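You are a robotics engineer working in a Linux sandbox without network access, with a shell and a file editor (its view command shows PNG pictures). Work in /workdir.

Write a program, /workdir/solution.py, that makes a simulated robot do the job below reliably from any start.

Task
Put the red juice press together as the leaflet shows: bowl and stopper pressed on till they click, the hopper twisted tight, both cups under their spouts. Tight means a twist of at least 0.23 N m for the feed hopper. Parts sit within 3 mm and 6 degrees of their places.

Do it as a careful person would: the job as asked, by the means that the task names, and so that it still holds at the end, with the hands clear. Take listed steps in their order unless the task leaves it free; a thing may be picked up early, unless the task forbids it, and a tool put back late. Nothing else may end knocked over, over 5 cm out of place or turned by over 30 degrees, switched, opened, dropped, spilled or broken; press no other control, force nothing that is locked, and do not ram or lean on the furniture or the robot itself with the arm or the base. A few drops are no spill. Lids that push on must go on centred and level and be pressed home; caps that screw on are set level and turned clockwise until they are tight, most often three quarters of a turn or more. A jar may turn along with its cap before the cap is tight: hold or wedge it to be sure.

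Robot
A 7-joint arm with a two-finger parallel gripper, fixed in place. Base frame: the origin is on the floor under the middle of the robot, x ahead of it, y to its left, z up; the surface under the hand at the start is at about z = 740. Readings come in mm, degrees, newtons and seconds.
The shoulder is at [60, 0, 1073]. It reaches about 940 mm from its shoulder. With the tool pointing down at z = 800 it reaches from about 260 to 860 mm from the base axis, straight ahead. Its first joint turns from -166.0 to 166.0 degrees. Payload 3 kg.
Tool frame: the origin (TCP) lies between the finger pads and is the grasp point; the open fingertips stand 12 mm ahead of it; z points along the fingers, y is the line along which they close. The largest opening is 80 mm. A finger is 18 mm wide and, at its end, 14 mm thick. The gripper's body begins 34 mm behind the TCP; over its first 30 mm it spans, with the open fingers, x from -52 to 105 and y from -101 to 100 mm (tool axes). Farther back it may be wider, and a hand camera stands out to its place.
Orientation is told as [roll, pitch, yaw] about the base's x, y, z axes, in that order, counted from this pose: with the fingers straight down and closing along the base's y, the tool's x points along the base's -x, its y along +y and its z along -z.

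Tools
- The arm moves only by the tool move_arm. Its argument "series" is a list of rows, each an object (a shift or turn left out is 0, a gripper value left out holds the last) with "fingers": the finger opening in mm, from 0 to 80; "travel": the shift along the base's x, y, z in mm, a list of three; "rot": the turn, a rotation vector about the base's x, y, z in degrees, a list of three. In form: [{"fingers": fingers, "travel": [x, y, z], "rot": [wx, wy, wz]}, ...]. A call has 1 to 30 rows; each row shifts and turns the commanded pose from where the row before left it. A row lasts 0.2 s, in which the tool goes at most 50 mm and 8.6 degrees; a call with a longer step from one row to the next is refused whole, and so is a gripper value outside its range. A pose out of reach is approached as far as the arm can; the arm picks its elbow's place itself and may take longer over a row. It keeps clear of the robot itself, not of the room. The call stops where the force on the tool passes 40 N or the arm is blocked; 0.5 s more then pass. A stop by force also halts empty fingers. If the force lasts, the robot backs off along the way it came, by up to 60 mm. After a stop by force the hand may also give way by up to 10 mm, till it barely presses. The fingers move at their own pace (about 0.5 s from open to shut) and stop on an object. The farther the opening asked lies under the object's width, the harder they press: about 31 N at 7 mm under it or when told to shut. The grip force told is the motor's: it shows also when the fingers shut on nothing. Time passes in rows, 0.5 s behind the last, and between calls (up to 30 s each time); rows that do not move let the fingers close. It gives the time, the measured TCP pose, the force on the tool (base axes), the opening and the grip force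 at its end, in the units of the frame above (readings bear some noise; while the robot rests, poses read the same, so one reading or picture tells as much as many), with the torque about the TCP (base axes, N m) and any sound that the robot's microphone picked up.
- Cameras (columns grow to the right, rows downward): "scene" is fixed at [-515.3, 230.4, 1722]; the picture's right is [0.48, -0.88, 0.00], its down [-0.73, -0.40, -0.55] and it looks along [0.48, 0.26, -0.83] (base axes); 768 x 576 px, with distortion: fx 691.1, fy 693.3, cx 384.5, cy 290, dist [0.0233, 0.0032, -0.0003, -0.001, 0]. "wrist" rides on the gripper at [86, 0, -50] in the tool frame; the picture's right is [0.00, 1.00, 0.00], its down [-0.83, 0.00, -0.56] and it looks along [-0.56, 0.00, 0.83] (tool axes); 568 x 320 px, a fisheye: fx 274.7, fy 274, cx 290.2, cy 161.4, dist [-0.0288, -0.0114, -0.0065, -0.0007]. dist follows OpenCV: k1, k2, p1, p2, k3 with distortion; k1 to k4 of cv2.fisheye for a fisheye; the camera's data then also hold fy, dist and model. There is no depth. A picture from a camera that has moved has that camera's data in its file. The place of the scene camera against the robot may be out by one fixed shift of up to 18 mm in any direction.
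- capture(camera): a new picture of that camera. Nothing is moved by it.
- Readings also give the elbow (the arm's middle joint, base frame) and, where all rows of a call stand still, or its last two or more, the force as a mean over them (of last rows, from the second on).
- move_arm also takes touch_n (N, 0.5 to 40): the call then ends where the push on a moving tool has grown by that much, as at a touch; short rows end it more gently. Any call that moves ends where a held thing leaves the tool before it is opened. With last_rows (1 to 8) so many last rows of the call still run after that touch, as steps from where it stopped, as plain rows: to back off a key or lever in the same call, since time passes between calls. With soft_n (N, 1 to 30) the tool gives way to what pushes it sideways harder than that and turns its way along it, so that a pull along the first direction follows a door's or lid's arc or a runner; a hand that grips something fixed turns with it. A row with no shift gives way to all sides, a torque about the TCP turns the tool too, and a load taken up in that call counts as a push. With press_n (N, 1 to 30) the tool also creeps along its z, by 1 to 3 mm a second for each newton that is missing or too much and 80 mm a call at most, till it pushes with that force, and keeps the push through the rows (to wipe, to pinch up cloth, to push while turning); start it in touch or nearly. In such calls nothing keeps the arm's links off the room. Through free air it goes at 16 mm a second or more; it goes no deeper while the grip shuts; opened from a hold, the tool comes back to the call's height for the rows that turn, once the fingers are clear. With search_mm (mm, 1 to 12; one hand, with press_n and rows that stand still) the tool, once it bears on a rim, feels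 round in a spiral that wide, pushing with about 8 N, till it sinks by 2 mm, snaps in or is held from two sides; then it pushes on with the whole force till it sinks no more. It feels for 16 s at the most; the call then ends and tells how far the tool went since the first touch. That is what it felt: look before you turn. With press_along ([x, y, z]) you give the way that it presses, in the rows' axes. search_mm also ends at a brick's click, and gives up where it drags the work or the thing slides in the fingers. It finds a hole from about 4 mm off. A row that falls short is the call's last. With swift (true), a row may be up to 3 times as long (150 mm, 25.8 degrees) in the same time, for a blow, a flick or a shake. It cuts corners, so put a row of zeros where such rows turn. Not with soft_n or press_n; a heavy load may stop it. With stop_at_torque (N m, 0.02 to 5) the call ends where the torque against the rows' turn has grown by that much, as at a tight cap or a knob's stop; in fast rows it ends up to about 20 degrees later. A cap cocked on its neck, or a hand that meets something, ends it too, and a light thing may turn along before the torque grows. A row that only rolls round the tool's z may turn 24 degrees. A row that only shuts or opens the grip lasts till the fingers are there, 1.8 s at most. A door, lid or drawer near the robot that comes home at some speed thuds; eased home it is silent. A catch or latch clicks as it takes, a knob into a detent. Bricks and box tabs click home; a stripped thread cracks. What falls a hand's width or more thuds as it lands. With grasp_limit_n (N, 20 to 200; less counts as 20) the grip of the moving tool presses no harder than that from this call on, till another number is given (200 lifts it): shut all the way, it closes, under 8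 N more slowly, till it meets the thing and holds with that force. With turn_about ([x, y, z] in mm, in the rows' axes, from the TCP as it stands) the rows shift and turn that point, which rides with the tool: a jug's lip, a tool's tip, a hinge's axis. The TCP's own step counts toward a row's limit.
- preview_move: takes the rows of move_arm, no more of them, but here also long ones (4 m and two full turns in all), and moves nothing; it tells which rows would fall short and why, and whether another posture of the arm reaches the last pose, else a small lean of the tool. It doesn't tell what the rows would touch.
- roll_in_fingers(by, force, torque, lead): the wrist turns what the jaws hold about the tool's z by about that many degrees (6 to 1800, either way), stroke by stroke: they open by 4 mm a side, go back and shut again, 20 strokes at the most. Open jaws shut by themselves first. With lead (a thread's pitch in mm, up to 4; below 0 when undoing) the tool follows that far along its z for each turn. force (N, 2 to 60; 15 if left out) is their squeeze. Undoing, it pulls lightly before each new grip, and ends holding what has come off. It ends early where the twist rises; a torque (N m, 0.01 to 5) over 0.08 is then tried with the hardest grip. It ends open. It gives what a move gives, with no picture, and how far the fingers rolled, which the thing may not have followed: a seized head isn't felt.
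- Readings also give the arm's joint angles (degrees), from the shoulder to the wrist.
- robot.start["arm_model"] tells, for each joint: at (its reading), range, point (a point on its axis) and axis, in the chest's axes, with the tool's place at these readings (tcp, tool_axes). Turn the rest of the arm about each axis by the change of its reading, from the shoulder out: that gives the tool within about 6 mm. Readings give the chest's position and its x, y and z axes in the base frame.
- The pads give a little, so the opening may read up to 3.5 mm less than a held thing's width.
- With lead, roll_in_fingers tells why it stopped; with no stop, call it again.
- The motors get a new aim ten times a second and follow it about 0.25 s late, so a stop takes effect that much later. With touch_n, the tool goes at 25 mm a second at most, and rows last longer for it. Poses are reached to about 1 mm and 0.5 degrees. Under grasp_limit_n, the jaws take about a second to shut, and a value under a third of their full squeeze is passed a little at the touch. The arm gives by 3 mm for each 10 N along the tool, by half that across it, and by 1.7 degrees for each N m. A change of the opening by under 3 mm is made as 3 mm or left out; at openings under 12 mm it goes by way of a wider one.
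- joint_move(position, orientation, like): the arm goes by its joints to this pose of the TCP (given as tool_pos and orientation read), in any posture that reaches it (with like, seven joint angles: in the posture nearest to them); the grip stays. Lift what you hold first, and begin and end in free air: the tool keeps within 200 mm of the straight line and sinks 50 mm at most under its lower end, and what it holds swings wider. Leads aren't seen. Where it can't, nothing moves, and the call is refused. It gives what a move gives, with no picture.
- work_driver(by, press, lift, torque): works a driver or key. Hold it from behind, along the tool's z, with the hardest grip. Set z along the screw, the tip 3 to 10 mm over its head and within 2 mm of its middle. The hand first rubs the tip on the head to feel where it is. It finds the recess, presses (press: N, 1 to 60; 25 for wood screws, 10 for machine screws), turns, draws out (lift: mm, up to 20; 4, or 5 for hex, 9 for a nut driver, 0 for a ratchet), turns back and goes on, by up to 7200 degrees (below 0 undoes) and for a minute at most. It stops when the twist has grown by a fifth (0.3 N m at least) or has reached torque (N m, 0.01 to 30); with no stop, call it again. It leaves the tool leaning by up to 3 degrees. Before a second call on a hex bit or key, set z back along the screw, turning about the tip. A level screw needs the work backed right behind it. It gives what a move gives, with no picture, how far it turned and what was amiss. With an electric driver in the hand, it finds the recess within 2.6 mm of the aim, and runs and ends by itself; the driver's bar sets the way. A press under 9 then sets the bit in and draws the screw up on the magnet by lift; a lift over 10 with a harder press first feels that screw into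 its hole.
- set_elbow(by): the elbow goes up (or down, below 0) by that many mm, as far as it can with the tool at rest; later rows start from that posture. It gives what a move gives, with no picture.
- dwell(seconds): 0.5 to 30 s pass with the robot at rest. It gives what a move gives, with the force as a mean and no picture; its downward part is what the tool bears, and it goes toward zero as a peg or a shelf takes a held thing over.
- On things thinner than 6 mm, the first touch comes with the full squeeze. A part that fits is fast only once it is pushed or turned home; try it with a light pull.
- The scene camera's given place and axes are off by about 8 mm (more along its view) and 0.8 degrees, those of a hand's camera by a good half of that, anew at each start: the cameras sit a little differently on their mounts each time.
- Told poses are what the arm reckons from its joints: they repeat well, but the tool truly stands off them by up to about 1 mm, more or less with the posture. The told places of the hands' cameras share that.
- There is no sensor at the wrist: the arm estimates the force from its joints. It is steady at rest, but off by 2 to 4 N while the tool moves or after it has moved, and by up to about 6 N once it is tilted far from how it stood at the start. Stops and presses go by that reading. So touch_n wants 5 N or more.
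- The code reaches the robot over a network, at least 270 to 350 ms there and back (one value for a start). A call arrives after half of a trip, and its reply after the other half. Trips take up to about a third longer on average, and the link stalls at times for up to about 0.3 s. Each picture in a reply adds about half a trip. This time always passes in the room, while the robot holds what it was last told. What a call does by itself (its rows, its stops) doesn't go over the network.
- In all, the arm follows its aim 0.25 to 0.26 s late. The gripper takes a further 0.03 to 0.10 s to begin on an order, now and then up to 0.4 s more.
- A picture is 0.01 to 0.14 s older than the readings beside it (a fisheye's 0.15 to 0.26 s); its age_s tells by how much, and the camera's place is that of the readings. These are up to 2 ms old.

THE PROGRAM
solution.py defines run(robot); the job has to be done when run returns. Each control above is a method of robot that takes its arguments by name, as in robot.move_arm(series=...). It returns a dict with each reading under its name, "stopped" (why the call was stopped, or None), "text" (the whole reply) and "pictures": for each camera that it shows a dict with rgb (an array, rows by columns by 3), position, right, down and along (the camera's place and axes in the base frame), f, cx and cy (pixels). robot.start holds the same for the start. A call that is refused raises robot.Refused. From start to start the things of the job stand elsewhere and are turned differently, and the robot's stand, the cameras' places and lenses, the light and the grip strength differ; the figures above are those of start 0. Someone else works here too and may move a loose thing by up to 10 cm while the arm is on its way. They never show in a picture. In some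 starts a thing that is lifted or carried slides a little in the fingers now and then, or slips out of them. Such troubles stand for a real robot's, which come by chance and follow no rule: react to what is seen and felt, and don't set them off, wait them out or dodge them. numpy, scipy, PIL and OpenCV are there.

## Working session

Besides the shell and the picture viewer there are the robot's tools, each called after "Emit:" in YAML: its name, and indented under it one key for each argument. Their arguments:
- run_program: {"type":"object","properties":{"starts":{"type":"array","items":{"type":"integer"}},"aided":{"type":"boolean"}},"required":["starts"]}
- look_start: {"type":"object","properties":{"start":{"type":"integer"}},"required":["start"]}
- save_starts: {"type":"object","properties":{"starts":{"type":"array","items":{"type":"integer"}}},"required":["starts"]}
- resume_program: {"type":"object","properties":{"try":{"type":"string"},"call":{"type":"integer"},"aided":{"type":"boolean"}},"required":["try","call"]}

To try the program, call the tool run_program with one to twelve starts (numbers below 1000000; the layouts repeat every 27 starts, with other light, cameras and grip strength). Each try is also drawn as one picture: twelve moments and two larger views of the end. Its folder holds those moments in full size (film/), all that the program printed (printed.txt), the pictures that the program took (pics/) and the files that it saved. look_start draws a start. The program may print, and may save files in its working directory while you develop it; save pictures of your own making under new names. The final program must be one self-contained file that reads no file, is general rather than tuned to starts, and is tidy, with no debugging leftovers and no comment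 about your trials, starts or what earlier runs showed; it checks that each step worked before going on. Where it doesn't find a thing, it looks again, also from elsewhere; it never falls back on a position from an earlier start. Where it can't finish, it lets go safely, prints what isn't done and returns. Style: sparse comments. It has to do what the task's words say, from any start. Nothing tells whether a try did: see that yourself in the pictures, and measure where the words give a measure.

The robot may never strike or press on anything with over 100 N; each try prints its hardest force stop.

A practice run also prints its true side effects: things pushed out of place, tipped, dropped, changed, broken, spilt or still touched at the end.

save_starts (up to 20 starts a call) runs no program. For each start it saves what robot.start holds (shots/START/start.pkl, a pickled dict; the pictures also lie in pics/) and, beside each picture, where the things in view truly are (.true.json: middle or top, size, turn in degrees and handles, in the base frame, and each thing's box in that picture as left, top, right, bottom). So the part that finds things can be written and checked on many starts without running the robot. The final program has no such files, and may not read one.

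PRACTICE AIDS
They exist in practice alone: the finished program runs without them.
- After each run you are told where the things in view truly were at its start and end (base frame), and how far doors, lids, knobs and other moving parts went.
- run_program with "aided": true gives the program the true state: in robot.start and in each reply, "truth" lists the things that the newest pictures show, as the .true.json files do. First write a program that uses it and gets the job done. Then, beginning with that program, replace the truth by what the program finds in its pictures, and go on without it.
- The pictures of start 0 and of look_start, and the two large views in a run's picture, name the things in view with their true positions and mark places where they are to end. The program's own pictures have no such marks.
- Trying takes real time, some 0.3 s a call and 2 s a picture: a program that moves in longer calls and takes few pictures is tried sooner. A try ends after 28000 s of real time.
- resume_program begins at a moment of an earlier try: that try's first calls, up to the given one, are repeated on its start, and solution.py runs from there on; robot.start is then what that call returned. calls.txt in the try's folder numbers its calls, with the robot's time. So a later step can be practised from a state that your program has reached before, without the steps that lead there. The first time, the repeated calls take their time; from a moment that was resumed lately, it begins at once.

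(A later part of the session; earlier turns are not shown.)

```bash
cd /workdir; cat src/8_job.py
```

```text
# ---------------------------------------------------------------- the job

class Job:
    def __init__(self, robot):
        self.robot, self.arm, self.mount = robot, Arm(robot), np.zeros(6)
        self.bench = Bench(self.arm.kinematics)
        self.held, self.grip, self.in_hand, self.as_seen = None, None, None, None
        self.twists, self.squint = 0, 0.0

    # ------------------------------------------------------------ moving

    def body(self):
        """The hand and what it holds, as points in tool axes."""
        hand = hand_skin(round(self.arm.reply['opening']))
        return np.vstack([hand, np.float32(carry(self.in_hand, self.held.shape.skin))]) if self.held else hand

    def routes(self, goal):
        """Ways over everything, the lowest first: straight up, then round the shoulder to above the goal."""
        start, body, rises = self.arm.aim, self.body(), (0, 25, 55, 90, 130, 180, 240, 310)

        def is_clear(poses):
            points = carry(np.float32(poses), body)
            return (points[..., 2].min() > 850 and self.bench.clearance(points, self.held, 25).min() > 20
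                    and self.bench.arm_room(self.arm.kinematics.solve(np.array(poses))[0], self.held).min() > 25)

        ups, downs = ([shifted(T, UP * rise) for rise in rises if is_clear([shifted(T, UP * rise)])] for T in (start, goal))
        for up, down in sorted(product(ups, downs), key=lambda ends: ends[0][2, 3] + ends[1][2, 3]):
            if is_clear(self.arm.arc(up, down, 4)):
                yield [up, *self.arm.arc(up, down)]

    def way_to(self, goal, beyond=()):
        if not self.arm.is_at(self.arm.aim, 2):
            self.arm.sync(self.arm.tool)
        return next((way for way in islice(self.routes(goal), 3) if self.arm.can_follow([*way, goal, *beyond])), None)

    def follow(self, way, goal):
        arm, speed = self.arm, 25 if self.held else 40
        if apart(way[0][:3, 3], arm.aim[:3, 3]) > 1 and arm.move(way[0], speed=speed) or arm.move(*way[1:], speed=speed):
            raise Trouble('the arm was stopped on its way')
        arm.raise_elbow()
        arm.sync(arm.tool)
        if way[-1][2, 3] - goal[2, 3] > 1 or not arm.is_at(goal, 3):
            if arm.move(goal, speed=10, touch_n=8):
                raise Trouble('something is in the way')
            arm.sync(arm.tool)
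        if not arm.is_at(goal, 4):
            raise Trouble('the arm fell short')

    def travel(self, goal, beyond=()):
        """Goes to a pose in free air, in a posture from which the poses beyond are in reach."""
        way = self.way_to(goal, beyond)
        if way is None:
            self.change_posture(goal)
            way = self.way_to(goal, beyond)
        if way is None:
            raise Trouble('the arm finds no way there')
        self.follow(way, goal)

    def best_tool(self, tools, opening, subject):
        costs = self.bench.judge(np.array(tools), hand_skin(opening), subject, rise=40)
        if not np.isfinite(costs).any():
            raise Trouble('the hand has no room')
        return tools[costs.argmin()]

    def change_posture(self, goal):
        arm = self.arm

        def high(T):
            place = arm.kinematics.shoulder + polar(np.clip(arm.distance(T[:3, 3]), 430, 600), arm.bearing(T[:3, 3]))
            return pose([*place[:2], 1130], T[:3, :3])

        arm.move(shifted(arm.aim, UP * np.clip(1090 - arm.aim[2, 3], 0, 300)))
        arm.move(high(arm.aim))
        if not arm.change_posture(high(goal), arm.kinematics.solve(high(goal)[None])[0][0]):
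            arm.change_posture(high(goal))

    # ------------------------------------------------------------ looking

    def picture(self):
        return View(self.arm.capture('wrist'), self.mount, self.arm.tool, self.arm.reply['opening'])

    def look_at(self, point, count, distance, subject=None):
        tools = self.bench.viewpoints(point, count, distance, self.body(), subject, 0.6 if self.held else 0.0)
        views = []
        for tool in tools if self.arm.reply['joint angles'][6] > -45 else tools[::-1]:
            way = self.way_to(tool)
            if way is None:
                continue
            self.follow(way, tool)
            views.append(self.picture())
            if self.held:
                views[-1].mask(carry(views[-1].tool @ self.in_hand, self.held.shape.skin))
        if len(views) < min(2, len(tools)):
            for tool in tools[:2]:
                self.travel(tool)
                views.append(self.picture())
        return views

    def search_motor(self, views, near, reach):
        poses = [pose([*near[:2], TABLE], rz(yaw)) for yaw in range(0, 360, 10)]
        _, T = best_match(MOTOR, poses, grid(reach, 8), views, 4)
        return fit(MOTOR, T, views, [10, 10, 2, 0, 0, 6], (16, 8))

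    def find_motor(self):
        arm, bench = self.arm, self.bench
        for swerve in (0, 35, -70, 35):
            if swerve:
                self.travel(turned(arm.aim, swerve, arm.kinematics.shoulder))
            for spot in red_spots(arm.capture('scene'), 795)[:2]:
                bearing = arm.bearing(spot)
                bench.fence([spot + polar(260, bearing + side) for side in (-100, 100)])
                views = self.look_at(spot, 3, 330)
                T, quality = self.search_motor(views, spot, 130)
                debug('motor', T, quality, match(MOTOR, T, views))
                if quality > 0.3:
                    bench.motor.pose = T
                    return views
        raise Trouble('the motor was not found')

    def find_leaflet(self, views):
        place = self.bench.motor.pose[:3, 3]
        bearing = self.arm.bearing(place)
        poses = [pose(tile + place + polar(250, bearing), rz(bearing + yaw)) for tile in grid(400, 180) for yaw in range(-150, -29, 6)]
        score, T = best_match(LEAFLET, poses, grid(90, 12), views, 5)
        debug('leaflet', T, score)
        if score > 0.06:
            self.bench.leaflet.pose = fit(LEAFLET, T, views, [15, 15, 1, 0, 0, 5], (16, 8))[0]

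    def sweep(self):
        """Pictures of the table to either side of the motor."""
        place = self.bench.motor.pose[:3, 3]
        bearing = self.arm.bearing(place)
        return [view for side in (-98, 98) for view in self.look_at(place + polar(300, bearing + side, 40), 3, 360)]

    def survey(self):
        """Finds everything, and how the camera sits on its mount."""
        bench = self.bench
        views = self.find_motor()
        place = bench.motor.pose[:3, 3]
        bearing = self.arm.bearing(place)
        bench.fence([place + polar(radius, bearing + side) for radius, side in ((300, -100), (170, -30), (170, 30), (300, 100))])
        views += self.sweep()
        self.find_leaflet(views)
        views += self.look_at(place + UP * 55, 5, 240)
        bench.motor.pose, quality = fit(MOTOR, bench.motor.pose, views, [8, 8, 1.2, 0, 0, 4, 4, 4, 5, 0.6, 0.6, 0.6], (12, 8, 5, 3, 3))
        debug('calibrated', bench.motor.pose, quality, self.mount)
        for view in views:
            view.mask_fingers()
        for part in sorted(bench.parts, key=lambda part: part.shape in (PULP_CUP, PUSHER, CAGE)):
            score, T = bench.detect(part, views, place, 720, False)
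            if score > 0.08:
                part.pose, part.home = T, carry(T, part.shape.middle)
            debug('survey', part, T, score)
        homes = [part.home for part in bench.parts if part.home is not None]
        bench.fence(homes + [place + polar(110, angle) for angle in range(0, 360, 45)])

    def locate(self, part):
        """Finds a part exactly, on the table or on the press; gives the pictures that show it."""
        bench, ruled_out = self.bench, []
        if bench.is_on_press(part):
            views = self.examine(part)
            if part.pose is not None:
                return views
        for _ in range(6):
            if part.pose is None:
                self.search(part, ruled_out)
            expected = part.middle
            views = self.look_at(expected, 3, 150 if part.shape is STOPPER else 210, part)
            score, T = bench.detect(part, views, expected, 135)
            debug('locate', part, T, score)
            part.pose = T if score > 0.1 else None
            if part.pose is None:
                ruled_out.append(expected)
                part.lost_at = None if len(ruled_out) > 1 else expected
            elif apart(part.middle, expected) < 30:
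                self.check_neighbours(part, views)
                return views
        raise Trouble('it was not found')

    def examine(self, part):
        """Looks for the part on the press, and whether it is properly in its seat."""
        bench = self.bench
        views = self.check_motor(3, part)
        score, T = bench.detect_on_press(part, views)
        part.seated = score > 0.03 and bench.is_seated(part, T) and (part.is_fast or not part.clicks)
        part.pose = bench.seat(part) if part.seated else T if score > 0.03 else None
        part.lost_at = bench.seat(part)[:3, 3]
        debug('verify', part, T, score, part.seated)
        return views

    def search(self, part, ruled_out):
        bench = self.bench
        for centre, reach in [(part.lost_at, 260)] * (part.lost_at is not None) + [(bench.motor.middle, 760)]:
            if reach < 300:
                views = self.look_at(np.r_[centre[:2], 770], 4, 330)
            else:
                views = self.sweep() + self.look_at(centre, 4, 330)
            score, part.pose = bench.detect(part, views, centre, reach, ruled_out=ruled_out)
            debug('search', part, part.pose, score)
            if score > 0.07:
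                return
        part.pose = None
        raise Trouble('it was not found')

    def check_neighbours(self, part, views):
        for other in self.bench.parts:
            if other is part or other.seated or other.pose is None or apart(other.middle, part.middle) > 300:
                continue
            score = match(other.shape, other.pose, views)
            if score < 0.15:
                better, T = self.bench.detect(other, views, other.middle, 125, False)
                if better > max(0.12, 1.5 * score):
                    other.pose = T
                    debug('neighbour', other, T, better, score)

    def check_motor(self, count=3, subject=None):
        """Looks at the press and follows it if it has moved."""
        bench = self.bench
        for _ in range(3):
            point = bench.motor.pose[:3, 3] + UP * 80
            views = self.look_at((point + subject.middle) / 2 if subject else point, count, 240, subject)
            T, quality = fit(MOTOR, bench.motor.pose, views, [2, 2, 0.3, 0, 0, 1], (6, 3, 3))
            debug('check motor', T, quality)
            if quality > 0.35:
                bench.shift_motor(T)
                return views
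            T, quality = self.search_motor(views, bench.motor.pose[:3, 3], 130)
            if quality > 0.3:
                bench.shift_motor(T)
        raise Trouble('the motor is not where it was')

    def inspect(self):
        """Measures how the part has slid or swung in the fingers since it was last seen there."""
        view, part = self.picture(), self.held
        tool = view.tool
        self.arm.sync(tool)
        placing = part.shape, tool @ self.as_seen, [view]
        hinge = carry(tool, UP * self.grip.ahead), rz(heading(tool[:3, 1]) - 90)
        T, quality = fit(*placing, [0.3, 0.15, 0.2, 0.1, 3 if part.shape is AUGER else 0.2, 0.3], (3, 3), *hinge)
        slid, better = fit(*placing, [0.3, 0.3, 4, 0.5, 0.5 if part.shape is STOPPER else 4, 1], (24, 10, 4, 3), *hinge)
        seen = inverse(tool) @ (slid if better > max(0.25, 1.2 * quality + 0.02) else T)
        self.in_hand, self.as_seen = seen @ inverse(self.as_seen) @ self.in_hand, seen
        debug('inspect', part, tool @ self.in_hand, quality, better, (slid - placing[1])[:3, 3])
        view.mask(carry(tool @ seen, part.shape.skin))
        return view

    # ------------------------------------------------------------ handling

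    def pick(self, part, grip, grasp, views):
        arm = self.arm
        arm.fingers(grip.loose)
        self.travel(backed(part.pose @ grasp, 45), [part.pose @ grasp])
        view = self.picture()
        debug('aim', (view.tool - arm.aim)[:3, 3], (arm.tool - arm.aim)[:3, 3])
        arm.sync(view.tool)
        T, quality = fit(part.shape, part.pose, [view], [3, 3, 0.5, 0, 0, 0], (8, 3))
        debug('before grasp', part, T, quality, match(part.shape, T, [view]), T[:3, 3] - part.pose[:3, 3])
        if quality < 0.25 or apart(T[:3, 3], part.pose[:3, 3]) > 4:
            raise Trouble('it has moved')
        part.pose, _ = self.bench.refine(part, part.pose, views + [view], (3,))
        debug('grasp', part, part.pose)
        tool = part.pose @ grasp
        arm.move(backed(tool, 38), speed=5)
        blocked = arm.touch(tool[:3, 3], 5) and not arm.is_at(tool, 2.5)
        if not blocked:
            arm.fingers(grip.tight)
        debug('gripped', arm.reply['opening'], arm.force)
        if blocked or abs(arm.reply['opening'] - grip.width) > 3.5:
            arm.fingers(grip.loose)
            arm.move(backed(arm.aim, 45), speed=15)
            raise Trouble('the grasp did not take')
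        self.held, self.grip, self.in_hand, arm.held_width = part, grip, inverse(grasp), arm.reply['opening']
        part.seated = False
        view = self.picture()
        T, quality = fit(part.shape, view.tool @ self.in_hand, [view], [1, 0.5, 1, 0, 0, 0], (6, 3), frame=tool[:3, :3])
        self.as_seen = inverse(view.tool) @ T
        if part.shape is HOPPER:
            self.twists, self.squint = 0, np.clip(carry(self.as_seen, UP * grip.height)[1], -0.5, 0.5)
        debug('as seen', part, T, quality, (self.as_seen - self.in_hand)[:3, 3])
        if arm.move(shifted(arm.aim, UP * 25), speed=8):
            raise Trouble('it is caught')

    def let_go(self):
        arm, part = self.arm, self.held
        part.pose, self.held, arm.held_width = arm.tool @ self.in_hand, None, None
        arm.fingers(self.grip.loose)
        arm.sync(arm.tool)
        arm.move(backed(arm.aim, 45), speed=12)

    def height_over(self, goal):
        return (self.arm.tool @ self.in_hand)[2, 3] - goal[2, 3]

    def bring(self, goal, height):
        """Holds the part that high over the goal; gives the picture taken there."""
        self.travel(shifted(goal, UP * height) @ inverse(self.in_hand), [goal @ inverse(self.in_hand)])
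        return self.inspect()

    def square_up(self, goal, height):
        tool = goal @ inverse(self.in_hand)
        if not np.isfinite(self.bench.judge_places(self.held, self.grip, shifted(tool, UP * 4)[None], 0)[0]):
            raise Trouble('it has slid too far in the fingers')
        self.arm.move(shifted(tool, UP * height), speed=10)

    def lower(self, goal, force=6, least=-12):
        """Lowers the part till it touches, or to the least height; tells how high it is then over the goal."""
        place = self.arm.aim[:3, 3] - UP * ((self.arm.aim @ self.in_hand - goal)[2, 3] - least)
        self.arm.touch(place, 1 if self.held.clicks else 3, force)
        debug('lowered', self.height_over(goal), self.arm.force, bool(self.arm.reply['stopped']))
        return self.height_over(goal)

    def set_down(self, goal):
        self.bring(goal, 30)
        self.square_up(goal, 25)
        self.lower(goal)
        self.let_go()

    def feel_in(self, goal):
        """Lowers the part to its seat; where it meets a rim, it is lifted and tried a little to the side."""
        arm, part, middle = self.arm, self.held, self.arm.aim
        # The hopper is let go just above its thread, which would otherwise jerk the bowl out of its catch.
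        least = 5.8 if part.shape is HOPPER else -12
        allowed = {BOWL: 4.5, CAGE: 9, AUGER: 19, HOPPER: 7, PUSHER: 8, STOPPER: 3}.get(part.shape, 2.8)
        allowed += 1.2 * (part.seat[2, 3] > 100 and not self.bowl_is_fast)
        height = self.lower(goal, 6, least)
        if height > allowed and arm.reply['stopped']:
            height = self.lower(goal, 10, least)
        for radius, angle in product((1.3, 2.6), (0, 180, 60, 240, 120, 300)):
            if height <= allowed or height < part.rim - 3 or (part.shape is STOPPER and arm.popped):
                break
            up = shifted(arm.aim, UP * 5)
            arm.move(up, pose([*(middle[:3, 3] + polar(radius, angle))[:2], up[2, 3]], middle[:3, :3]), speed=5)
            height = self.lower(goal, 9 if part.shape is STOPPER else 6, least)
        return height <= allowed

    def turn_onto_shaft(self, goal):
        arm = self.arm
        sense = 1 if arm.reply['joint angles'][6] > -45 else -1
        for angle in (24, 24, 24, -12, 12, -24, -24):
            height = self.height_over(goal)
            if height > 1.8:
                arm.twist(angle * sense * (1 if height > 10 else -0.4), (arm.aim @ self.in_hand)[:3, 3], 8, 0.3)
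        arm.ease_off()
        debug('auger', self.height_over(goal))
        return self.height_over(goal) < 2.8

    def insert(self, part, goal):
        """Brings the part in the hand to its seat, presses it till it clicks if it has a catch, and lets go of it."""
        arm, bench = self.arm, self.bench
        offset = inverse(bench.motor.pose) @ goal
        for _ in range(2):
            view = self.bring(goal, part.entry + 25)
            T, quality = fit(MOTOR, bench.motor.pose, [view], [2, 2, 0.3, 0, 0, 1], (6, 3))
            debug('motor', T, quality, T[:3, 3] - bench.motor.pose[:3, 3])
            if quality < 0.25 or apart(T[:3, 3], bench.motor.pose[:3, 3]) > 3:
                self.check_motor()
                goal = bench.motor.pose @ offset
                self.bring(goal, part.entry + 25)
            self.square_up(goal, part.entry + 15)
            snaps = arm.snaps
            arm.popped &= part.shape is not BOWL
            if self.feel_in(goal) and (part.shape is not AUGER or self.turn_onto_shaft(goal)):
                if part.clicks:
                    if arm.snaps == snaps and not arm.popped:
                        arm.press_home()
                    part.is_fast = arm.snaps > snaps
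                debug('inserted', part, arm.tool @ self.in_hand, self.height_over(goal))
                return self.let_go()
            arm.move(shifted(arm.aim, UP * (part.entry + 15 - self.height_over(goal))), speed=8)
            if part.shape is STOPPER and arm.popped:
                break
        raise Trouble('it does not go in')

    # ------------------------------------------------------------ making things fast

    @property
    def bowl_is_fast(self):
        return self.bench.bowl.is_fast and not self.arm.popped

    def centre_fingers(self):
        """Shifts the open fingers till the hopper's tube is midway between them."""
        for _ in range(3):
            view = self.picture()
            T, _ = fit(HOPPER, self.bench.hopper.pose, [view], [1, 1, 1, 0, 0, 0], (4, 3))
            off = carry(inverse(view.tool) @ T, UP * 50)[1] - self.squint
            debug('centre', off, _)
            if abs(off) < 0.4:
                break
            self.arm.move(shifted(self.arm.aim, view.tool[:3, 1] * np.clip(0.8 * off, -1.5, 1.5)))

    @contextmanager
    def holding_hopper(self, angle):
        """Grips the hopper's tube so that it can be turned by that angle; gives its axis."""
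        arm, hopper = self.arm, self.bench.hopper
        axis = hopper.pose[:3, 3]
        yaws = arm.bearing(axis) + 40 - angle / 2 + np.array([0] if abs(angle) > 100 else [0, -40, 40])
        tool = self.best_tool([pose(axis + UP * 55, tool_axes(yaw, lean)) for yaw in yaws for lean in range(-45, 46, 9)], 80, hopper)
        arm.fingers(80)
        self.travel(backed(tool, 50), [turned(tool, share * angle, axis) for share in (0, 0.5, 1)])
        view = self.picture()
        arm.sync(view.tool)
        T, quality = fit(HOPPER, hopper.pose, [view], [1, 1, 2, 0, 0, 0], (6, 3))
        debug('hopper', hopper, T, quality, between(tool[:3, 2], -UP))
        if quality < 0.3 or apart(T[:2, 3], axis[:2]) > 3:
            hopper.seated = False
            raise Trouble('the hopper is not on the bowl')
        tool = shifted(tool, (T[:3, 3] - axis) * [0.6, 0.6, 0])
        arm.move(backed(tool, 45))
        if arm.touch(tool[:3, 3], 5):
            arm.move(backed(tool, 50), speed=12)
            raise Trouble('the fingers do not go round the hopper')
        # A slight push from the side pops the bowl's catch, so the palm holds it down while the fingers shut.
        self.centre_fingers()
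        axis = arm.aim[:3, 3]
        if arm.touch(axis - UP * 20, 2):
            arm.bear_down(18)
        f0 = arm.force
        for opening in (57, 54, 51, 48, 0):
            arm.fingers(opening)
        debug('gripped', arm.reply['opening'], arm.force - f0, arm.reply['torque'], arm.tool[:3, 3] - hopper.pose[:3, 3])
        try:
            yield axis
        finally:
            arm.ease_off()
            arm.fingers(80)
            arm.move(backed(arm.aim, 65), speed=12)

    def bowl_error(self):
        """The angle by which the bowl has to be turned for its spouts to stand over the cups."""
        views, seat = self.check_motor(4), self.bench.seat(self.bench.bowl)
        _, T = best_match(BOWL, [seat @ pose(axes=rz(yaw)) for yaw in range(-180, 180, 4)], np.zeros((1, 3)), views, 2)
        T, _ = fit(BOWL, T, views, [0.5, 0.5, 1, 0, 0, 4], (4, 3))
        debug('bowl', self.bench.bowl, T)
        return wrap(heading(seat[:3, 0]) - heading(T[:3, 0]))

    def secure_bowl(self):
        """Closes the bowl's catch anew: a lift by the hopper's thread cocks it, and it takes as the thread lets go."""
        arm, bench = self.arm, self.bench
        if bench.pusher.seated:
            self.put_aside(bench.pusher, self.examine(bench.pusher))
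        angle, back = np.clip(self.bowl_error(), -60, 60), 110 if self.twists else 50
        bench.bowl.is_fast = bench.hopper.is_fast = False
        with self.holding_hopper(angle + back) as axis:
            if not self.twists:
                arm.twist(-40, axis, 5, 0.5)
            arm.pull_up(4)
            arm.move(*[turned(arm.aim, share * angle, axis) for share in np.linspace(0, 1, int(abs(angle) / 4) + 2)[1:]])
            arm.touch(arm.aim[:3, 3] + arm.pushing() * 25, 1, 9)
            arm.popped, snaps = False, arm.snaps
            arm.bear_down(27)
            arm.twist(back, axis, 29, 2, 2)
        # Where no snap came, the thread may not be as was thought, so the other way is tried next.
        self.twists = int(arm.snaps == snaps and not self.twists)
        bench.bowl.is_fast = arm.snaps > snaps and abs(self.bowl_error()) < 4

    def creep_tight(self, axis, torque):
        """Turns the hopper slowly onto its stop, which is only believed when it is met twice."""
        arm, stopped_at = self.arm, None
        for _ in range(7):
            if not arm.popped and arm.twist(-12, axis, 10, torque, 0.4):
                if stopped_at is not None and arm.is_at(stopped_at, 3):
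                    return True
                stopped_at = arm.tool
        return False

    def tighten(self):
        with self.holding_hopper(-160) as axis:
            if self.bowl_is_fast:
                self.twists += 1
                if self.twists == 1:
                    self.arm.twist(-78, axis, 10, 0.5)
                self.bench.hopper.is_fast = self.creep_tight(axis, max(0.36 - 0.02 * self.twists, 0.28))

    # ------------------------------------------------------------ the steps

    def draw_motor_near(self):
        """Drags the motor by its shaft till all its seats are in reach."""
        arm, bench, motor = self.arm, self.bench, self.bench.motor
        place = motor.pose[:3, 3]
        shifts = (polar(-length, arm.bearing(place) + side) for length in range(40, 161, 20) for side in (0, -25, 25))
        shift = next((by for by in shifts if bench.clearance(carry(motor.pose, MOTOR.skin)[None] + by, motor)[0] > 10
                      and bench.seats_in_reach(shifted(motor.pose, by - 20 * unit(by)))), None)
        if shift is None:
            raise Trouble('there is no room to draw it nearer')
        tool = self.best_tool([pose(place + UP * 116, tool_axes(arm.bearing(place), lean)) for lean in (0, 10, 20)], 35, motor)
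        arm.fingers(35)
        self.travel(backed(tool, 40), [tool, shifted(tool, shift)])
        if not arm.touch(tool[:3, 3], 5):
            arm.fingers(0)
            if arm.reply['opening'] > 8:
                arm.move(shifted(tool, shift), speed=2)
                bench.shift_motor(shifted(motor.pose, (arm.tool - tool)[:3, 3] * [1, 1, 0]))
            arm.fingers(35)
        arm.move(backed(arm.aim, 50), speed=12)
        motor.pose, _ = self.search_motor(self.look_at(motor.middle, 3, 260), motor.pose[:3, 3], 24)
        self.check_motor(4)

    def take(self, part, plan, views):
        grip, grasp, goal = plan
        debug('plan', grip.height, grip.radius, between(grasp[:3, 2], -UP), part.pose @ grasp, goal @ grasp)
        part.failed_grasps.append(part.pose @ grasp)
        self.pick(part, grip, grasp, views)
        part.failed_grasps.pop()
        return goal

    def put_aside(self, part, views):
        plan = self.bench.plan_aside(part)
        if plan is None:
            raise Trouble('the hand cannot take it where it is')
        self.set_down(self.take(part, plan, views))

    def fit_part(self, part):
        """A part that cannot go straight to its seat is put down in a better way first."""
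        views = self.locate(part)
        if part.seated:
            return
        plan = self.bench.plan(part, self.bench.seat_goals(part), part.entry + 40, 35)
        if plan is None:
            return self.put_aside(part, views)
        self.insert(part, self.take(part, plan, views))
        self.examine(part)

    def empty_hand(self):
        arm, bench, part = self.arm, self.bench, self.held
        if arm.held_width is None:
            place = (arm.tool @ self.in_hand)[:3, 3]
            part.pose = bench.seat(part) if apart(place[:2], bench.seat(part)[:2, 3]) < 70 else None
            part.lost_at, self.held = place, None
            arm.fingers(self.grip.loose)
            arm.note(self.robot.dwell(seconds=2))
            return
        for tilt in (0, *part.rests):
            goals = np.array([goal for goal, _ in bench.rest_goals(part, tilt)]).reshape(-1, 4, 4) @ part.spin_for(inverse(self.in_hand))
            costs = bench.judge_places(part, self.grip, goals @ inverse(self.in_hand), 60)
            if np.isfinite(costs).any():
                self.set_down(goals[costs.argmin()])
                self.check_motor()
                return
        raise Trouble('there is no place to put it down')

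    def is_done(self, part):
        return part.seated and (self.bowl_is_fast if part.shape is BOWL else part.is_fast)

    def next_step(self):
        """What to do next, and to which part. A catch that opens under the inner parts is closed again by way of the hopper."""
        bench = self.bench
        if self.held:
            return self.held, self.empty_hand
        if bench.hopper.seated and not self.bowl_is_fast:
            return bench.bowl, self.secure_bowl
        if not any(part.seated for part in bench.parts) and not bench.seats_in_reach(bench.motor.pose):
            return bench.motor, self.draw_motor_near
        for part in bench.parts:
            if not part.seated:
                return part, lambda: self.fit_part(part)
            if part is bench.hopper and not part.is_fast:
                return part, self.tighten
        return None, None

    def assemble(self):
        self.survey()
        tries = Counter()
        while True:
            part, step = self.next_step()
            if part is None or tries[part] > (20 if self.held else 16):
                return
            tries[part] += 1
            try:
                step()
            except (Trouble, self.robot.Refused) as trouble:
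                print(f'{part.name}: {trouble}')

    def withdraw(self):
        """Leaves the hand empty and clear of everything."""
        arm = self.arm
        arm.held_width = None
        if self.held:
            self.lower(pose(UP * TABLE), least=0)
            self.let_go()
        if arm.aim[2, 3] < 1050:
            arm.move(shifted(arm.aim, UP * (1050 - arm.aim[2, 3])), speed=15)


def run(robot):
    job = Job(robot)
    for stage in (job.assemble, job.withdraw):
        try:
            stage()
        except (Trouble, robot.Refused) as trouble:
            print(trouble)
    left = [part.name for part in job.bench.parts if not job.is_done(part)]
    print('Not done: ' + ', '.join(left) if left else 'The juice press is assembled.')
```

```bash
cd /workdir; cat src/1_geometry.py src/2_shapes.py src/3_models.py src/4_vision.py
```

```text
"""Assembles the slow juice press in the leaflet's order. Units: mm, degrees, newtons."""
from collections import Counter
from contextlib import contextmanager
from copy import copy
from functools import cached_property, lru_cache
from itertools import islice, product

import cv2
import numpy as np
from scipy.spatial import ConvexHull
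from scipy.spatial.transform import Rotation

TABLE, BOARD = 740.0, 748.0
UP = np.array([0.0, 0.0, 1.0])
FINGERS_DOWN = np.diag([-1.0, 1.0, -1.0])

# The hand in tool axes, as boxes from corner to corner; a finger is measured from its pad.
CAMERA = np.array([[0, -0.8268, -0.5625, 86.2], [1, 0, 0, 0], [0, -0.5625, 0.8268, -49.3], [0, 0, 0, 1]])
FINGER = np.array([((-9, 0, -8), (9, 14, 12)), ((-10, 9, -20), (10, 20, -7)), ((-10.5, 10, -34), (10.5, 25, -20))], float)
PALM = np.array([((-21, -102, -45), (21, 102, -34)), ((-30, -104, -105), (30, 104, -45)), ((-52, -17, -105), (-30, 17, -45)),
                 ((72, -15, -105), (108, 15, -48)), ((30, -8, -110), (72, 8, -72)), ((-55, -88, -180), (55, 55, -105))], float)
# The forearm as balls, so far back from the wrist and so far out along its hinge.
FOREARM, FOREARM_RADIUS = np.array([(0, 0), (0, 45), (0, 85), (70, 80), (140, 55), (210, 15), (290, 0)], float), 55


class Trouble(Exception):
    """A step did not work and has to be begun anew."""


# ---------------------------------------------------------------- geometry

def unit(v):
    return v / (np.linalg.norm(v, axis=-1, keepdims=True) + 1e-12)


def wrap(angle, middle=0.0):
    return (angle - middle + 180) % 360 - 180 + middle


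def turn(vector):
    return Rotation.from_rotvec(np.array(vector, float), degrees=True).as_matrix()


def turn_of(matrix):
    return Rotation.from_matrix(matrix).as_rotvec(degrees=True)


def rz(angle):
    cosine, sine = np.cos(np.radians(angle)), np.sin(np.radians(angle))
    return np.array([[cosine, -sine, 0], [sine, cosine, 0], [0, 0, 1]])


def polar(radius, angle, z=0.0):
    return np.array([radius * np.cos(np.radians(angle)), radius * np.sin(np.radians(angle)), z])


def heading(v):
    return np.degrees(np.arctan2(v[..., 1], v[..., 0]))


def between(a, b):
    return np.degrees(np.arccos(np.clip((unit(a) * unit(b)).sum(-1), -1, 1)))


def swing(a, b):
    """The shortest turn that takes direction a to direction b."""
    return unit(np.cross(a, b)) * np.asarray(between(a, b))[..., None]


def pose(place=(0, 0, 0), axes=np.eye(3)):
    T = np.eye(4)
    T[:3, :3], T[:3, 3] = axes, place
    return T


def shifted(T, by):
    return pose(T[:3, 3] + by, T[:3, :3])


def carry(T, points):
    return points @ T[..., :3, :3].swapaxes(-1, -2) + (T[:3, 3] if T.ndim == 2 else T[:, None, :3, 3])


def backed(T, by):
    """The tool pose drawn back along its fingers."""
    return T @ pose((0, 0, -by))


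def turned(T, angle, about):
    """The pose turned round the upright through a point."""
    return pose(about, rz(angle)) @ pose(-about) @ T


def apart(a, b):
    return np.linalg.norm(a - b, axis=-1)


def tool_axes(yaw, lean=0.0):
    """Fingers down, tipped by lean towards the heading yaw; the camera trails behind."""
    return rz(yaw) @ turn([0, -lean, 0]) @ FINGERS_DOWN


def yaw_and_swing(axes):
    tip = swing(-UP, axes[..., 2])
    return heading(-np.einsum('...ji,...j->...i', turn(tip), axes[..., 0])), tip


inverse = np.linalg.inv


# ---------------------------------------------------------------- shapes

class Shape:
    """A body of lathes (outline in r and z, axis place) and boxes (middle, half size, turn), with a rib's crest."""

    def __init__(self, lathes=(), boxes=(), paint=(), rib=None, clear=False, step=2.5):
        self.lathes = [(np.array(outline, float), np.array([*at, 0.0])) for outline, at in lathes]
        self.boxes = [(np.array(middle, float), np.array(half, float), turn(by)) for middle, half, by in boxes]
        self.clear, self.step, self.fields, self.cones, self.known = clear, step, [], [], {}
        edges, skin = [], []
        for outline, at in self.lathes:
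            inside = np.zeros((760, 400), np.uint8)
            cv2.fillPoly(inside, [np.int32((np.where(outline[:, :1] > 0, outline, outline - [5, 0]) + [0, 30]) * 32)], 1, shift=3)
            self.fields.append((cv2.distanceTransform(1 - inside, cv2.DIST_L2, 5) - cv2.distanceTransform(inside, cv2.DIST_L2, 5)) / 4)
            for before, here, after in zip(np.roll(outline, 1, 0), outline, np.roll(outline, -1, 0)):
                if here[0] > 0 and between(here - before, after - here) > 28:
                    points = circle(*here, step)
                    edges.append(np.c_[at + points, unit(np.cross(UP, points))])
                if after[1] > here[1] + 1 and min(here[0], after[0]) > 0:
                    self.cones.append((*here, *after, at))
                skin += [at + circle(r, z, 7) for r, z in np.linspace(here, after, 2 + int(np.hypot(*(after - here)) / 9))[1:]]
        for middle, half, R in self.boxes:
            for axis in range(3):
                for signs in ((1, 1), (1, -1), (-1, 1), (-1, -1)):
                    along = np.arange(1.5 - half[axis], half[axis] - 1, step)
                    points = np.roll(np.c_[along, np.tile(signs * np.roll(half, -axis)[1:], (len(along), 1))], axis, 1)
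                    edges.append(np.c_[middle + points @ R.T, np.tile(R[:, axis], (len(along), 1))])
            skin.append(middle + box_skin(-half, half, max(8, step)) @ R.T)
        if rib is not None:
            edges.append(np.c_[rib, unit(np.gradient(rib, axis=0))])
            skin.append(rib[::3])
        self.is_round = not self.boxes and rib is None
        self.edges, self.skin = np.vstack(edges), np.vstack(skin)
        self.spots = np.vstack([np.c_[points, np.tile(colour, (len(points), 1))] for colour, points in paint])
        self.middle = np.array([0, 0, (self.skin[:, 2].min() + self.skin[:, 2].max()) / 2])
        self.size = np.linalg.norm(self.skin - self.middle, axis=1).max()
        foot = np.hypot(*self.skin[self.skin[:, 2] < self.skin[:, 2].min() + 0.1, :2].T).max()
        self.least_tilt = 0.65 * np.degrees(np.arcsin((BOARD - TABLE) / (2 * foot)))
        self.safe_tilt = 0.48 * np.degrees(np.arctan2(foot, self.middle[2]))

    def distance(self, points, opaque=False):
        """Signed distance to the surface."""
        nearest = np.full(points.shape[:-1], 1e3)
        for (_, at), field in list(zip(self.lathes, self.fields))[int(opaque and self.clear):]:
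            r, z = np.hypot(points[..., 0] - at[0], points[..., 1] - at[1]) * 4, (points[..., 2] + 30) * 4
            column, row = np.minimum(r, 399), np.clip(z, 0, 759)
            value = field[(row + 0.5).astype(int), (column + 0.5).astype(int)] + np.hypot(r - column, z - row) / 5
            nearest = np.minimum(nearest, value)
        for middle, half, R in self.boxes:
            out = np.abs((points - middle) @ R) - half
            nearest = np.minimum(nearest, np.linalg.norm(np.maximum(out, 0), axis=-1) + np.minimum(out.max(-1), 0))
        return nearest

    def hides(self, points, eye):
        steps = np.r_[0.8:12:1.2, 12:min(2 * self.size, 140):2.5]
        return (self.distance(points[:, None] + unit(eye - points)[:, None] * steps[:, None], True) < -0.45).any(1)

    def outline(self, eye, every=1):
        """Points and tangents of the edges and silhouettes that are seen from eye."""
        edges = [self.edges]
        for r0, z0, r1, z1, at in self.cones:
            e = eye - at
            cosine = (r0 + (r1 - r0) * (e[2] - z0) / (z1 - z0)) / (np.hypot(e[0], e[1]) + 1e-9)
            if abs(cosine) < 1:
                count = int(np.hypot(r1 - r0, z1 - z0) / self.step) + 1
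                for angle in heading(e) + np.degrees(np.arccos(cosine)) * np.array([-1, 1]):
                    low, high = polar(r0, angle, z0), polar(r1, angle, z1)
                    points = at + low + (np.arange(count)[:, None] + 0.5) / count * (high - low)
                    edges.append(np.c_[points, np.tile(unit(high - low), (count, 1))])
        edges = np.vstack(edges)[::every]
        edges = edges[~self.hides(edges[:, :3], eye)]
        return edges[:, :3], edges[:, 3:]

    def template(self, eye, thinning):
        """A thinned outline and the coloured spots in sight, kept for like viewpoints."""
        side = heading(eye) if self.is_round else 0.0
        key = (round(between(eye - self.middle, UP) / 6), round(np.log(np.linalg.norm(eye - self.middle)) * 4),
               0 if self.is_round else round(heading(eye) / 10))
            seen_from = eye @ rz(side)
            spots = self.spots[~self.hides(self.spots[:, :3], seen_from)]
            self.known[key] = *self.outline(seen_from, max(2, len(self.edges) // 200)), spots[:, :3], spots[:, 3:]
        points, tangents, spots, colours = (a[::thinning] for a in self.known[key])
        R = rz(side).T
        return points @ R, tangents @ R, spots @ R, colours

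    def resting(self, tilt, towards, yaw=0.0):
        """The pose with its middle over the origin and its lowest point at zero height."""
        R = turn(polar(tilt, towards + 90)) @ rz(yaw)
        return pose(-(R @ self.middle) * [1, 1, 0] - UP * (self.skin @ R[2]).min(), R)


def circle(radius, z, step):
    angles = np.linspace(0, 2 * np.pi, int(max(12, 2 * np.pi * radius / step)), endpoint=False)
    return np.c_[radius * np.cos(angles), radius * np.sin(angles), z + 0 * angles]


def box_skin(low, high, step):
    ticks = [np.linspace(a, b, 2 + int((b - a) / step)) for a, b in zip(low, high)]
    points = np.stack(np.meshgrid(*ticks), -1).reshape(-1, 3)
    return points[((points == low) | (points == high)).any(1)]


def lathe(*outline, at=(0, 0)):
    return outline, at


def ring(inner, outer, low, high, at=(0, 0)):
    return lathe((outer, low), (outer, high), (inner, high), (inner, low), at=at)


def bands(*rings, at=(0, 0)):
    return np.vstack([circle(r, z, max(r / 2, 1)) for r, z in rings]) + [*at, 0]


def helix(radii, low, high, turns):
    share = np.linspace(0, 1, 170)
    return polar(np.interp(share, np.linspace(0, 1, len(radii)), radii), 360 * turns * share, low + (high - low) * share).T


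def spoke(radius, angle, z, half):
    return polar(radius, angle, z), half, (0, 0, angle)


def finger_skin(box, opening, side, step):
    return (box_skin(*box, step) + [0, opening / 2, 0]) * [1, side, 1]


@lru_cache
def hand_skin(opening, step=5):
    fingers = [finger_skin(box, opening, side, step) for box in FINGER for side in (-1, 1)]
    return np.float32(np.vstack(fingers + [box_skin(*box, 3 * step) for box in PALM]))

# Colours are log red/green, log blue/green and log brightness.
RED, GREEN, LIME = (0.9, -0.1, -0.82), (-0.42, -0.62, -0.65), (-0.36, -0.3, -0.33)
BROWN, DARK_BROWN, SMOKE = (0.24, -0.16, -1.0), (0.18, -0.12, -1.25), (-0.08, 0.01, -0.4)
WHITE, PALE, SHADED, GREY, BLACK = (-0.01, 0, -0.05), (0, -0.02, -0.3), (0.01, -0.04, -0.62), (-0.01, 0.01, -0.92), (-0.02, 0.03, -1.3)
GREEN_RING, GREY_RING, SOCKET = (-68, -82), (68, -82), polar(80, -130)[:2]
CUP = lathe((0, 0), (25.7, 0), (28.9, 72), (25.5, 72), (22.7, 3.2), (0, 3.2))
BOWL_WALL = lathe((11.5, 0), (56, 0), (56, 81.7), (52.3, 81.7), (52.3, 4.2), (11.5, 4.2))

MOTOR = Shape([lathe((0, 8), (67, 8), (63, 70), (55.5, 98), (0, 98)),
               lathe((0, 98), (11, 98), (11, 100), (5.5, 100), (5.5, 128), (0, 128)),
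               ring(27, 31.8, 14, 19, GREEN_RING), ring(27, 31.8, 14, 19, GREY_RING)],
              [((0, -27, 5), (111.6, 99.6, 3), (0, 0, 0))],
              [(RED, bands((65, 40), (59.5, 84))), (GREEN, bands((29.4, 19), at=GREEN_RING)),
               (GREY, bands((29.4, 19), at=GREY_RING))])
LEAFLET = Shape(boxes=[((0, -14, 133), (210, 1, 151), (-28, 0, 0))], step=8,
                paint=[(WHITE, np.array([(x, 0.53 * z - 87, z) for x in (-204, 204) for z in range(15, 260, 20)], float))])
JUICE_CUP = Shape([CUP], paint=[(LIME, bands((26.5, 18), (27.7, 52)))], clear=True)
PULP_CUP = Shape([CUP], paint=[(GREY, bands((26.5, 18), (27.7, 52), (24.7, 52), (12, 0)))])
PLAIN_BOWL = Shape([BOWL_WALL], paint=[(SMOKE, bands((55.5, 45), (55.5, 70)))], clear=True)
BOWL = Shape([BOWL_WALL, ring(6.5, 9.2, 16, 25, SOCKET)],
             [spoke(74.5, -130, 9.2, (19, 10.2, 6.5)), spoke(74.3, -50, 10, (18.5, 10.5, 6.2))],
             [(SMOKE, bands((55.5, 45))),
              (GREEN, np.vstack([bands((7.5, 25), at=SOCKET), [polar(r, -130, z) for r in (62, 67, 89) for z in (3, 16)]]))],
             clear=True)
CAGE = Shape([ring(46.5, 51.1, 57.7, 68), ring(46.5, 51.1, 0, 6.4)], paint=[(WHITE, bands((48.6, 68), (48.6, 6), (48.6, 0), (51, 63)))])
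STRAINER = Shape([lathe((13, 0), (32.5, 0), (43.5, 64.5), (45.2, 64.5), (45.2, 74), (38.5, 74), (38.5, 64), (30.5, 7.5), (13, 7.5))],
                 paint=[(BROWN, bands((42, 74), (45.2, 69), (22, 7), (22, 0))), (PALE, bands((35.8, 20), (39.9, 45)))])
AUGER_PAINT = [(DARK_BROWN, bands((27.5, 22), (23.5, 38), (16, 50.5), (14, 0))), (SHADED, bands((6.6, 64), (2, 71.5)))]
PLAIN_AUGER = Shape([lathe((0, 0), (23, 0), (28.5, 10), (29, 28), (21.5, 47), (12, 55), (6.6, 56), (6.6, 71), (0, 72))], paint=AUGER_PAINT)
AUGER = Shape([lathe((0, 0), (23.5, 0), (25, 8), (25, 28), (21.7, 38), (17, 48), (11.5, 54), (6.6, 56), (6.6, 70.5), (0, 72))],
              paint=AUGER_PAINT, rib=helix((28.6, 28.7, 30, 26.8, 23), 7.2, 48.2, 2.5))
HOPPER = Shape([lathe((60, 0), (60, 14), (24.5, 13.6), (25, 67.5), (28.5, 74), (24.5, 74), (20.5, 66), (20.5, 9), (56, 9), (56, 0))],
               paint=[(BLACK, bands((50, 14), (35, 14), (24.2, 40), (20, 50), (40, 9)))])
PUSHER = Shape([lathe((0, 0), (18, 0), (19.5, 2.5), (19.5, 58.2), (29.5, 58.2), (29.5, 61), (13.6, 61), (14, 76.8), (11, 80), (0, 80))],
               paint=[(PALE, bands((22, 61), (7, 80))), (SHADED, bands((19.5, 15), (19.5, 40)))])
STOPPER = Shape([lathe((0, 0), (4.8, 0), (6.1, 7.6), (8.7, 7.6), (9.4, 19.8), (7.2, 22), (0, 22))],
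                paint=[(RED, bands((3, 22), (9.1, 14), (5.4, 3.5), (2, 0)))], step=1.0)


# ---------------------------------------------------------------- vision

class View:
    """A wrist picture. The mount holds the camera's true offset, as a shift and a turn in its own axes."""

    def __init__(self, picture, mount, tool, opening):
        self.lens, self.mount, self.opening = picture, mount, opening
        told = pose(picture['position'], np.array([picture['right'], picture['down'], picture['along']]).T)
        told = 0.6 * told + 0.4 * tool @ CAMERA
        u, _, v = np.linalg.svd(told[:3, :3].T)
        self.told_axes, self.told_place = u @ v, told[:3, 3]
        self.tool = pose(self.told_place, self.told_axes.T) @ inverse(CAMERA)
        smooth = cv2.GaussianBlur(picture['rgb'].astype(np.float32), (0, 0), 0.7)
        self.gx, self.gy = (cv2.Scharr(np.log(smooth + 25), -1, *order) / 32 for order in ((1, 0), (0, 1)))
        red, green, blue = cv2.split(np.log(smooth + 12))
        light = (red + green + blue) / 3
        self.colour = cv2.merge([red - green - 0.13, blue - green + 0.16, light - np.percentile(light[40:240, 60:500], 85)])
        self.mask_fingers()

    def mask_fingers(self):
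        height, width = self.colour.shape[:2]
        self.free, self.maps = np.zeros((height, width), np.uint8), {}
        cv2.circle(self.free, (width // 2, height // 2), int(0.48 * width), 1, -1)
        self.free[[0, 1, -2, -1]] = 0
        for side, box in product((-1, 1), FINGER):
            self.mask(carry(self.tool, finger_skin(box, self.opening, side, 50)))

    def mask(self, points):
        hull = cv2.convexHull(np.int32(np.round(self.project(points))))
        cv2.fillConvexPoly(self.free, hull, 0)
        cv2.polylines(self.free, [hull], True, 0, 3)
        self.maps = {}

    @property
    def place(self):
        return self.told_place + self.mount[:3] @ self.told_axes

    @property
    def axes(self):
        return cv2.Rodrigues(np.radians(self.mount[3:]))[0].T @ self.told_axes

    def pixel(self, q):
        lens, k = self.lens, self.lens['dist']
        r = np.hypot(q[..., 0], q[..., 1]) + 1e-9
        t = np.minimum(np.arctan2(r, q[..., 2]), 1.4)
        scale = t * np.polyval([k[3], k[2], k[1], k[0], 1], t * t) / r
        return q[..., :2] * scale[..., None] * [lens['f'], lens['fy']] + [lens['cx'], lens['cy']]

    def project(self, points):
        return self.pixel((points - self.place) @ self.axes.T)

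    def slopes(self, points):
        """Camera coordinates, pixels, and how the pixels change with the camera coordinates."""
        q = (points - self.place) @ self.axes.T
        uv = self.pixel(q)
        return q, uv, np.stack([self.pixel(q + 0.1 * e) - uv for e in np.eye(3)], -1) * 10

    @staticmethod
    def sample(image, uv):
        uv = uv.astype(np.float32).reshape(-1, uv.shape[-2], 2)
        return cv2.remap(image, uv[..., 0], uv[..., 1], cv2.INTER_LINEAR)

    def edge_maps(self, slack):
        """Edge strength over its surroundings for eight directions, spread by slack pixels."""
        if slack not in self.maps:
            layers = []
            for angle in np.arange(8) * np.pi / 8:
                across, along = (np.sqrt(((self.gx * np.cos(a) + self.gy * np.sin(a)) ** 2).mean(2)) for a in (angle, angle + np.pi / 2))
                strength = np.float32(np.maximum(across - along, 0) ** 2)
                strength = cv2.dilate(strength / (strength + 0.018 ** 2), np.ones((2 * slack - 1,) * 2))
                layers.append(cv2.GaussianBlur(strength, (0, 0), 0.6 * slack) - 0.7 * cv2.blur(strength, (27, 27)))
            self.maps[slack] = np.float32(layers) * self.free
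        return self.maps[slack]


def likeness(seen, colours):
    tolerance = [0.06, 0.06, 0.4] + 0.3 * np.hypot(colours[:, :1], colours[:, 1:2])
    miss = (seen - np.float32(colours)) / np.float32(tolerance)
    return np.exp(-0.5 * np.einsum('...i,...i->...', miss, miss))


def scan(shape, T, shifts, views, slack, most=5):
    """How well the shape matches, in edges and colour, at the pose T moved by each of the shifts."""
    sums, middle = np.zeros((4, len(shifts))), carry(T, shape.middle)
    for view in nearest_views(views, middle, most):
        points, tangents, spots, colours = shape.template(carry(inverse(T), view.place), 1 + (slack > 2))
        q, uv, D = view.slopes(carry(T, np.vstack([points, spots, shape.middle])))
        slide = np.float32(shifts @ view.axes.T)
        moved = np.float32(uv - uv[-1])[:-1] + (slide @ np.float32(D - D[-1])[:-1].reshape(-1, 3).T).reshape(len(shifts), -1, 2)
        moved = np.int32(moved + np.float32(view.pixel(q[-1] + slide) + 0.5)[:, None])
        height, width = view.free.shape
        cell = np.clip(moved[..., 1], 0, height - 1) * width + np.clip(moved[..., 0], 0, width - 1)
        n, free, weight = len(points), view.free.take(cell), 300 / np.linalg.norm(q[-1])
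        along = np.einsum('nij,nj->ni', D[:n], tangents @ T[:3, :3].T @ view.axes.T)
        layer = np.int32(np.rint(heading(along) / 22.5 + 4)) % 8
        sums[0] += weight * view.edge_maps(slack).take(cell[:, :n] + layer * height * width).mean(1)
        sums[1] += weight * free[:, :n].mean(1)
        if len(spots):
            sums[2] += weight * (likeness(view.colour.reshape(-1, 3).take(cell[:, n:], 0), colours) * free[:, n:]).mean(1)
            sums[3] += weight * free[:, n:].mean(1)
    return np.maximum(sums[0], 0) / (sums[1] + 0.3) * (0.1 + sums[2] / (sums[3] + 0.3))


def nearest_views(views, point, most):
    costs = []
    for view in views:
        q = view.axes @ (point - view.place)
        off = np.abs(view.pixel(q) - [view.lens['cx'], view.lens['cy']]) / [290, 185]
        costs.append(np.linalg.norm(q) * (1 + off.max() ** 4) if off.max() < 1 else np.inf)
    return [views[i] for i in np.argsort(costs)[:most] if np.isfinite(costs[i])]


def best_match(shape, poses, shifts, views, slack):
    scores = np.array([scan(shape, T, shifts, views, slack) for T in poses])
    which, where = np.unravel_index(scores.argmax(), scores.shape)
    return scores[which, where], shifted(poses[which], shifts[where])


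def match(shape, T, views):
    return scan(shape, T, np.zeros((1, 3)), views, 2)[0]


def grid(reach, step):
    ticks = np.arange(-int(reach / step), int(reach / step) + 1) * step
    return np.stack(np.meshgrid(ticks, ticks, [0.0]), -1).reshape(-1, 3)


def edge_profiles(view, shape, T, about, frame, reach):
    """Edge candidates across each outline point, and how the point moves with the pose and the mount."""
    points, tangents = shape.outline(carry(inverse(T), view.place))
    points = carry(T, points)
    q, uv, D = view.slopes(points)
    normal = unit(np.einsum('nij,nj->ni', D, tangents @ T[:3, :3].T @ view.axes.T)[:, ::-1] * [1, -1])
    seen = view.sample(view.free, uv)[0] > 0
    if seen.sum() < 8:
        return None
    points, q, uv, D, normal = (a[seen] for a in (points, q, uv, D, normal))
    g = np.einsum('ni,nij->nj', normal, D)
    G = g @ view.axes
    J = np.c_[G @ frame, np.radians(np.cross(points - about, G)) @ frame, -g, np.radians(np.cross(g, q))]
    offsets = np.arange(-reach - 0.5, reach + 0.6, 0.5)
    line = uv[:, None] + normal[:, None] * offsets[:, None]
    gx, gy, nx, ny = view.sample(view.gx, line), view.sample(view.gy, line), normal[:, :1, None], normal[:, 1:, None]
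    across, along = np.sqrt(((gx * nx + gy * ny) ** 2).mean(-1)), np.sqrt(((gx * ny - gy * nx) ** 2).mean(-1))
    a, b, c = across[:, :-2], across[:, 1:-1], across[:, 2:]
    strength = np.where((b >= a) & (b > c), np.maximum(b - along[:, 1:-1], 0), 0) ** 2
    where = offsets[1:-1] + np.clip(0.25 * (a - c) / (a - 2 * b + c - 1e-9), -0.25, 0.25)
    strength = strength / (strength + 0.018 ** 2)
    best = np.argsort(-strength, axis=1)[:, :reach + 1]
    return J, np.take_along_axis(where, best, 1), np.take_along_axis(strength, best, 1)


def fit(shape, T, views, spread, reaches=(8, 3), about=None, frame=np.eye(3)):
    """Moves the shape onto the edges in the views; returns its pose and the share of its outline that is matched.

    The spread says how far it may shift and turn in the frame's axes; six more numbers free the camera mount.
    """
    spread, random, total, quality = np.array(spread, float) + 1e-4, np.random.default_rng(1), np.zeros(len(spread)), 0.0
    about = carry(T, shape.middle) if about is None else about
    for reach in reaches:
        found = [p for p in (edge_profiles(view, shape, T, about, frame, reach) for view in views) if p]
        if not found:
            return T, 0.0
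        J, where, strength = (np.vstack(part) for part in zip(*found))
        J, x = J[:, :len(spread)], np.zeros(len(spread))
        if reach > 3:
            some, offsets = slice(None, None, len(J) // 500 + 1), np.arange(-reach - 1, reach + 1.1, 0.5)
            sigma = np.minimum(spread, 0.6 * reach / (np.sqrt((J ** 2).mean(0)) + 1e-6))
            samples = random.normal(size=(1200, len(x))) * sigma
            for width in np.geomspace(reach / 4 + 0.5, 0.8, 6):
                table = (strength[some, None] * np.exp(-0.5 * ((where[some, None] - offsets[:, None]) / width) ** 2)).max(2)
                cell = np.clip(np.rint((samples @ J[some].T - offsets[0]) * 2), 0, len(offsets) - 1).astype(int)
                score = table[np.arange(len(table)), cell].mean(1) - 0.002 * (((total + samples) / spread) ** 2).sum(1)
                elite = samples[np.argsort(-score)[:30]]
                x = elite[0]
                samples = elite[random.integers(12, size=1200)] + random.normal(size=(1200, 30)) @ (elite - elite.mean(0)) / 8
                samples[0] = x
        for width in (1.2, 1.2, 1, 1, 1, 0.9, 0.9, 0.8, 0.8, 0.8):
            weights = strength * np.exp(-0.5 * ((where - (J @ x)[:, None]) / width) ** 2)
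            best = np.arange(len(J)), weights.argmax(1)
            w, prior = weights[best], 4 / spread ** 2
            x = np.linalg.solve(J.T @ (J * w[:, None]) + np.diag(prior), J.T @ (w * where[best]) - prior * total)
        spin, quality = turn(frame @ x[3:6]), w.mean()
        T = pose(about + frame @ x[:3] + spin @ (T[:3, 3] - about), spin @ T[:3, :3])
        about, total = about + frame @ x[:3], total + x
        if len(x) > 6:
            views[0].mount += x[6:]
    return T, quality


def red_spots(picture, height):
    """Where the larger red patches of a scene picture lie at that height, the largest first."""
    rgb = cv2.GaussianBlur(picture['rgb'].astype(np.float32), (0, 0), 1.5) + 8
    red = np.uint8((rgb[..., 0] > 2.3 * rgb[..., 1]) & (rgb[..., 0] > 45))
    _, _, stats, middles = cv2.connectedComponentsWithStats(red)
    K = np.array([[picture['f'], 0, picture['cx']], [0, picture['fy'], picture['cy']], [0, 0, 1]])
    spots = []
    for i in 1 + np.argsort(-stats[1:, cv2.CC_STAT_AREA]):
        if stats[i, cv2.CC_STAT_AREA] > 100:
            x, y = cv2.undistortPoints(middles[i].reshape(1, 1, 2), K, np.array(picture['dist'])).ravel()
            ray = np.array([x, y, 1]) @ [picture['right'], picture['down'], picture['along']]
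            spots.append(picture['position'] + ray * (height - picture['position'][2]) / ray[2])
    return spots
```

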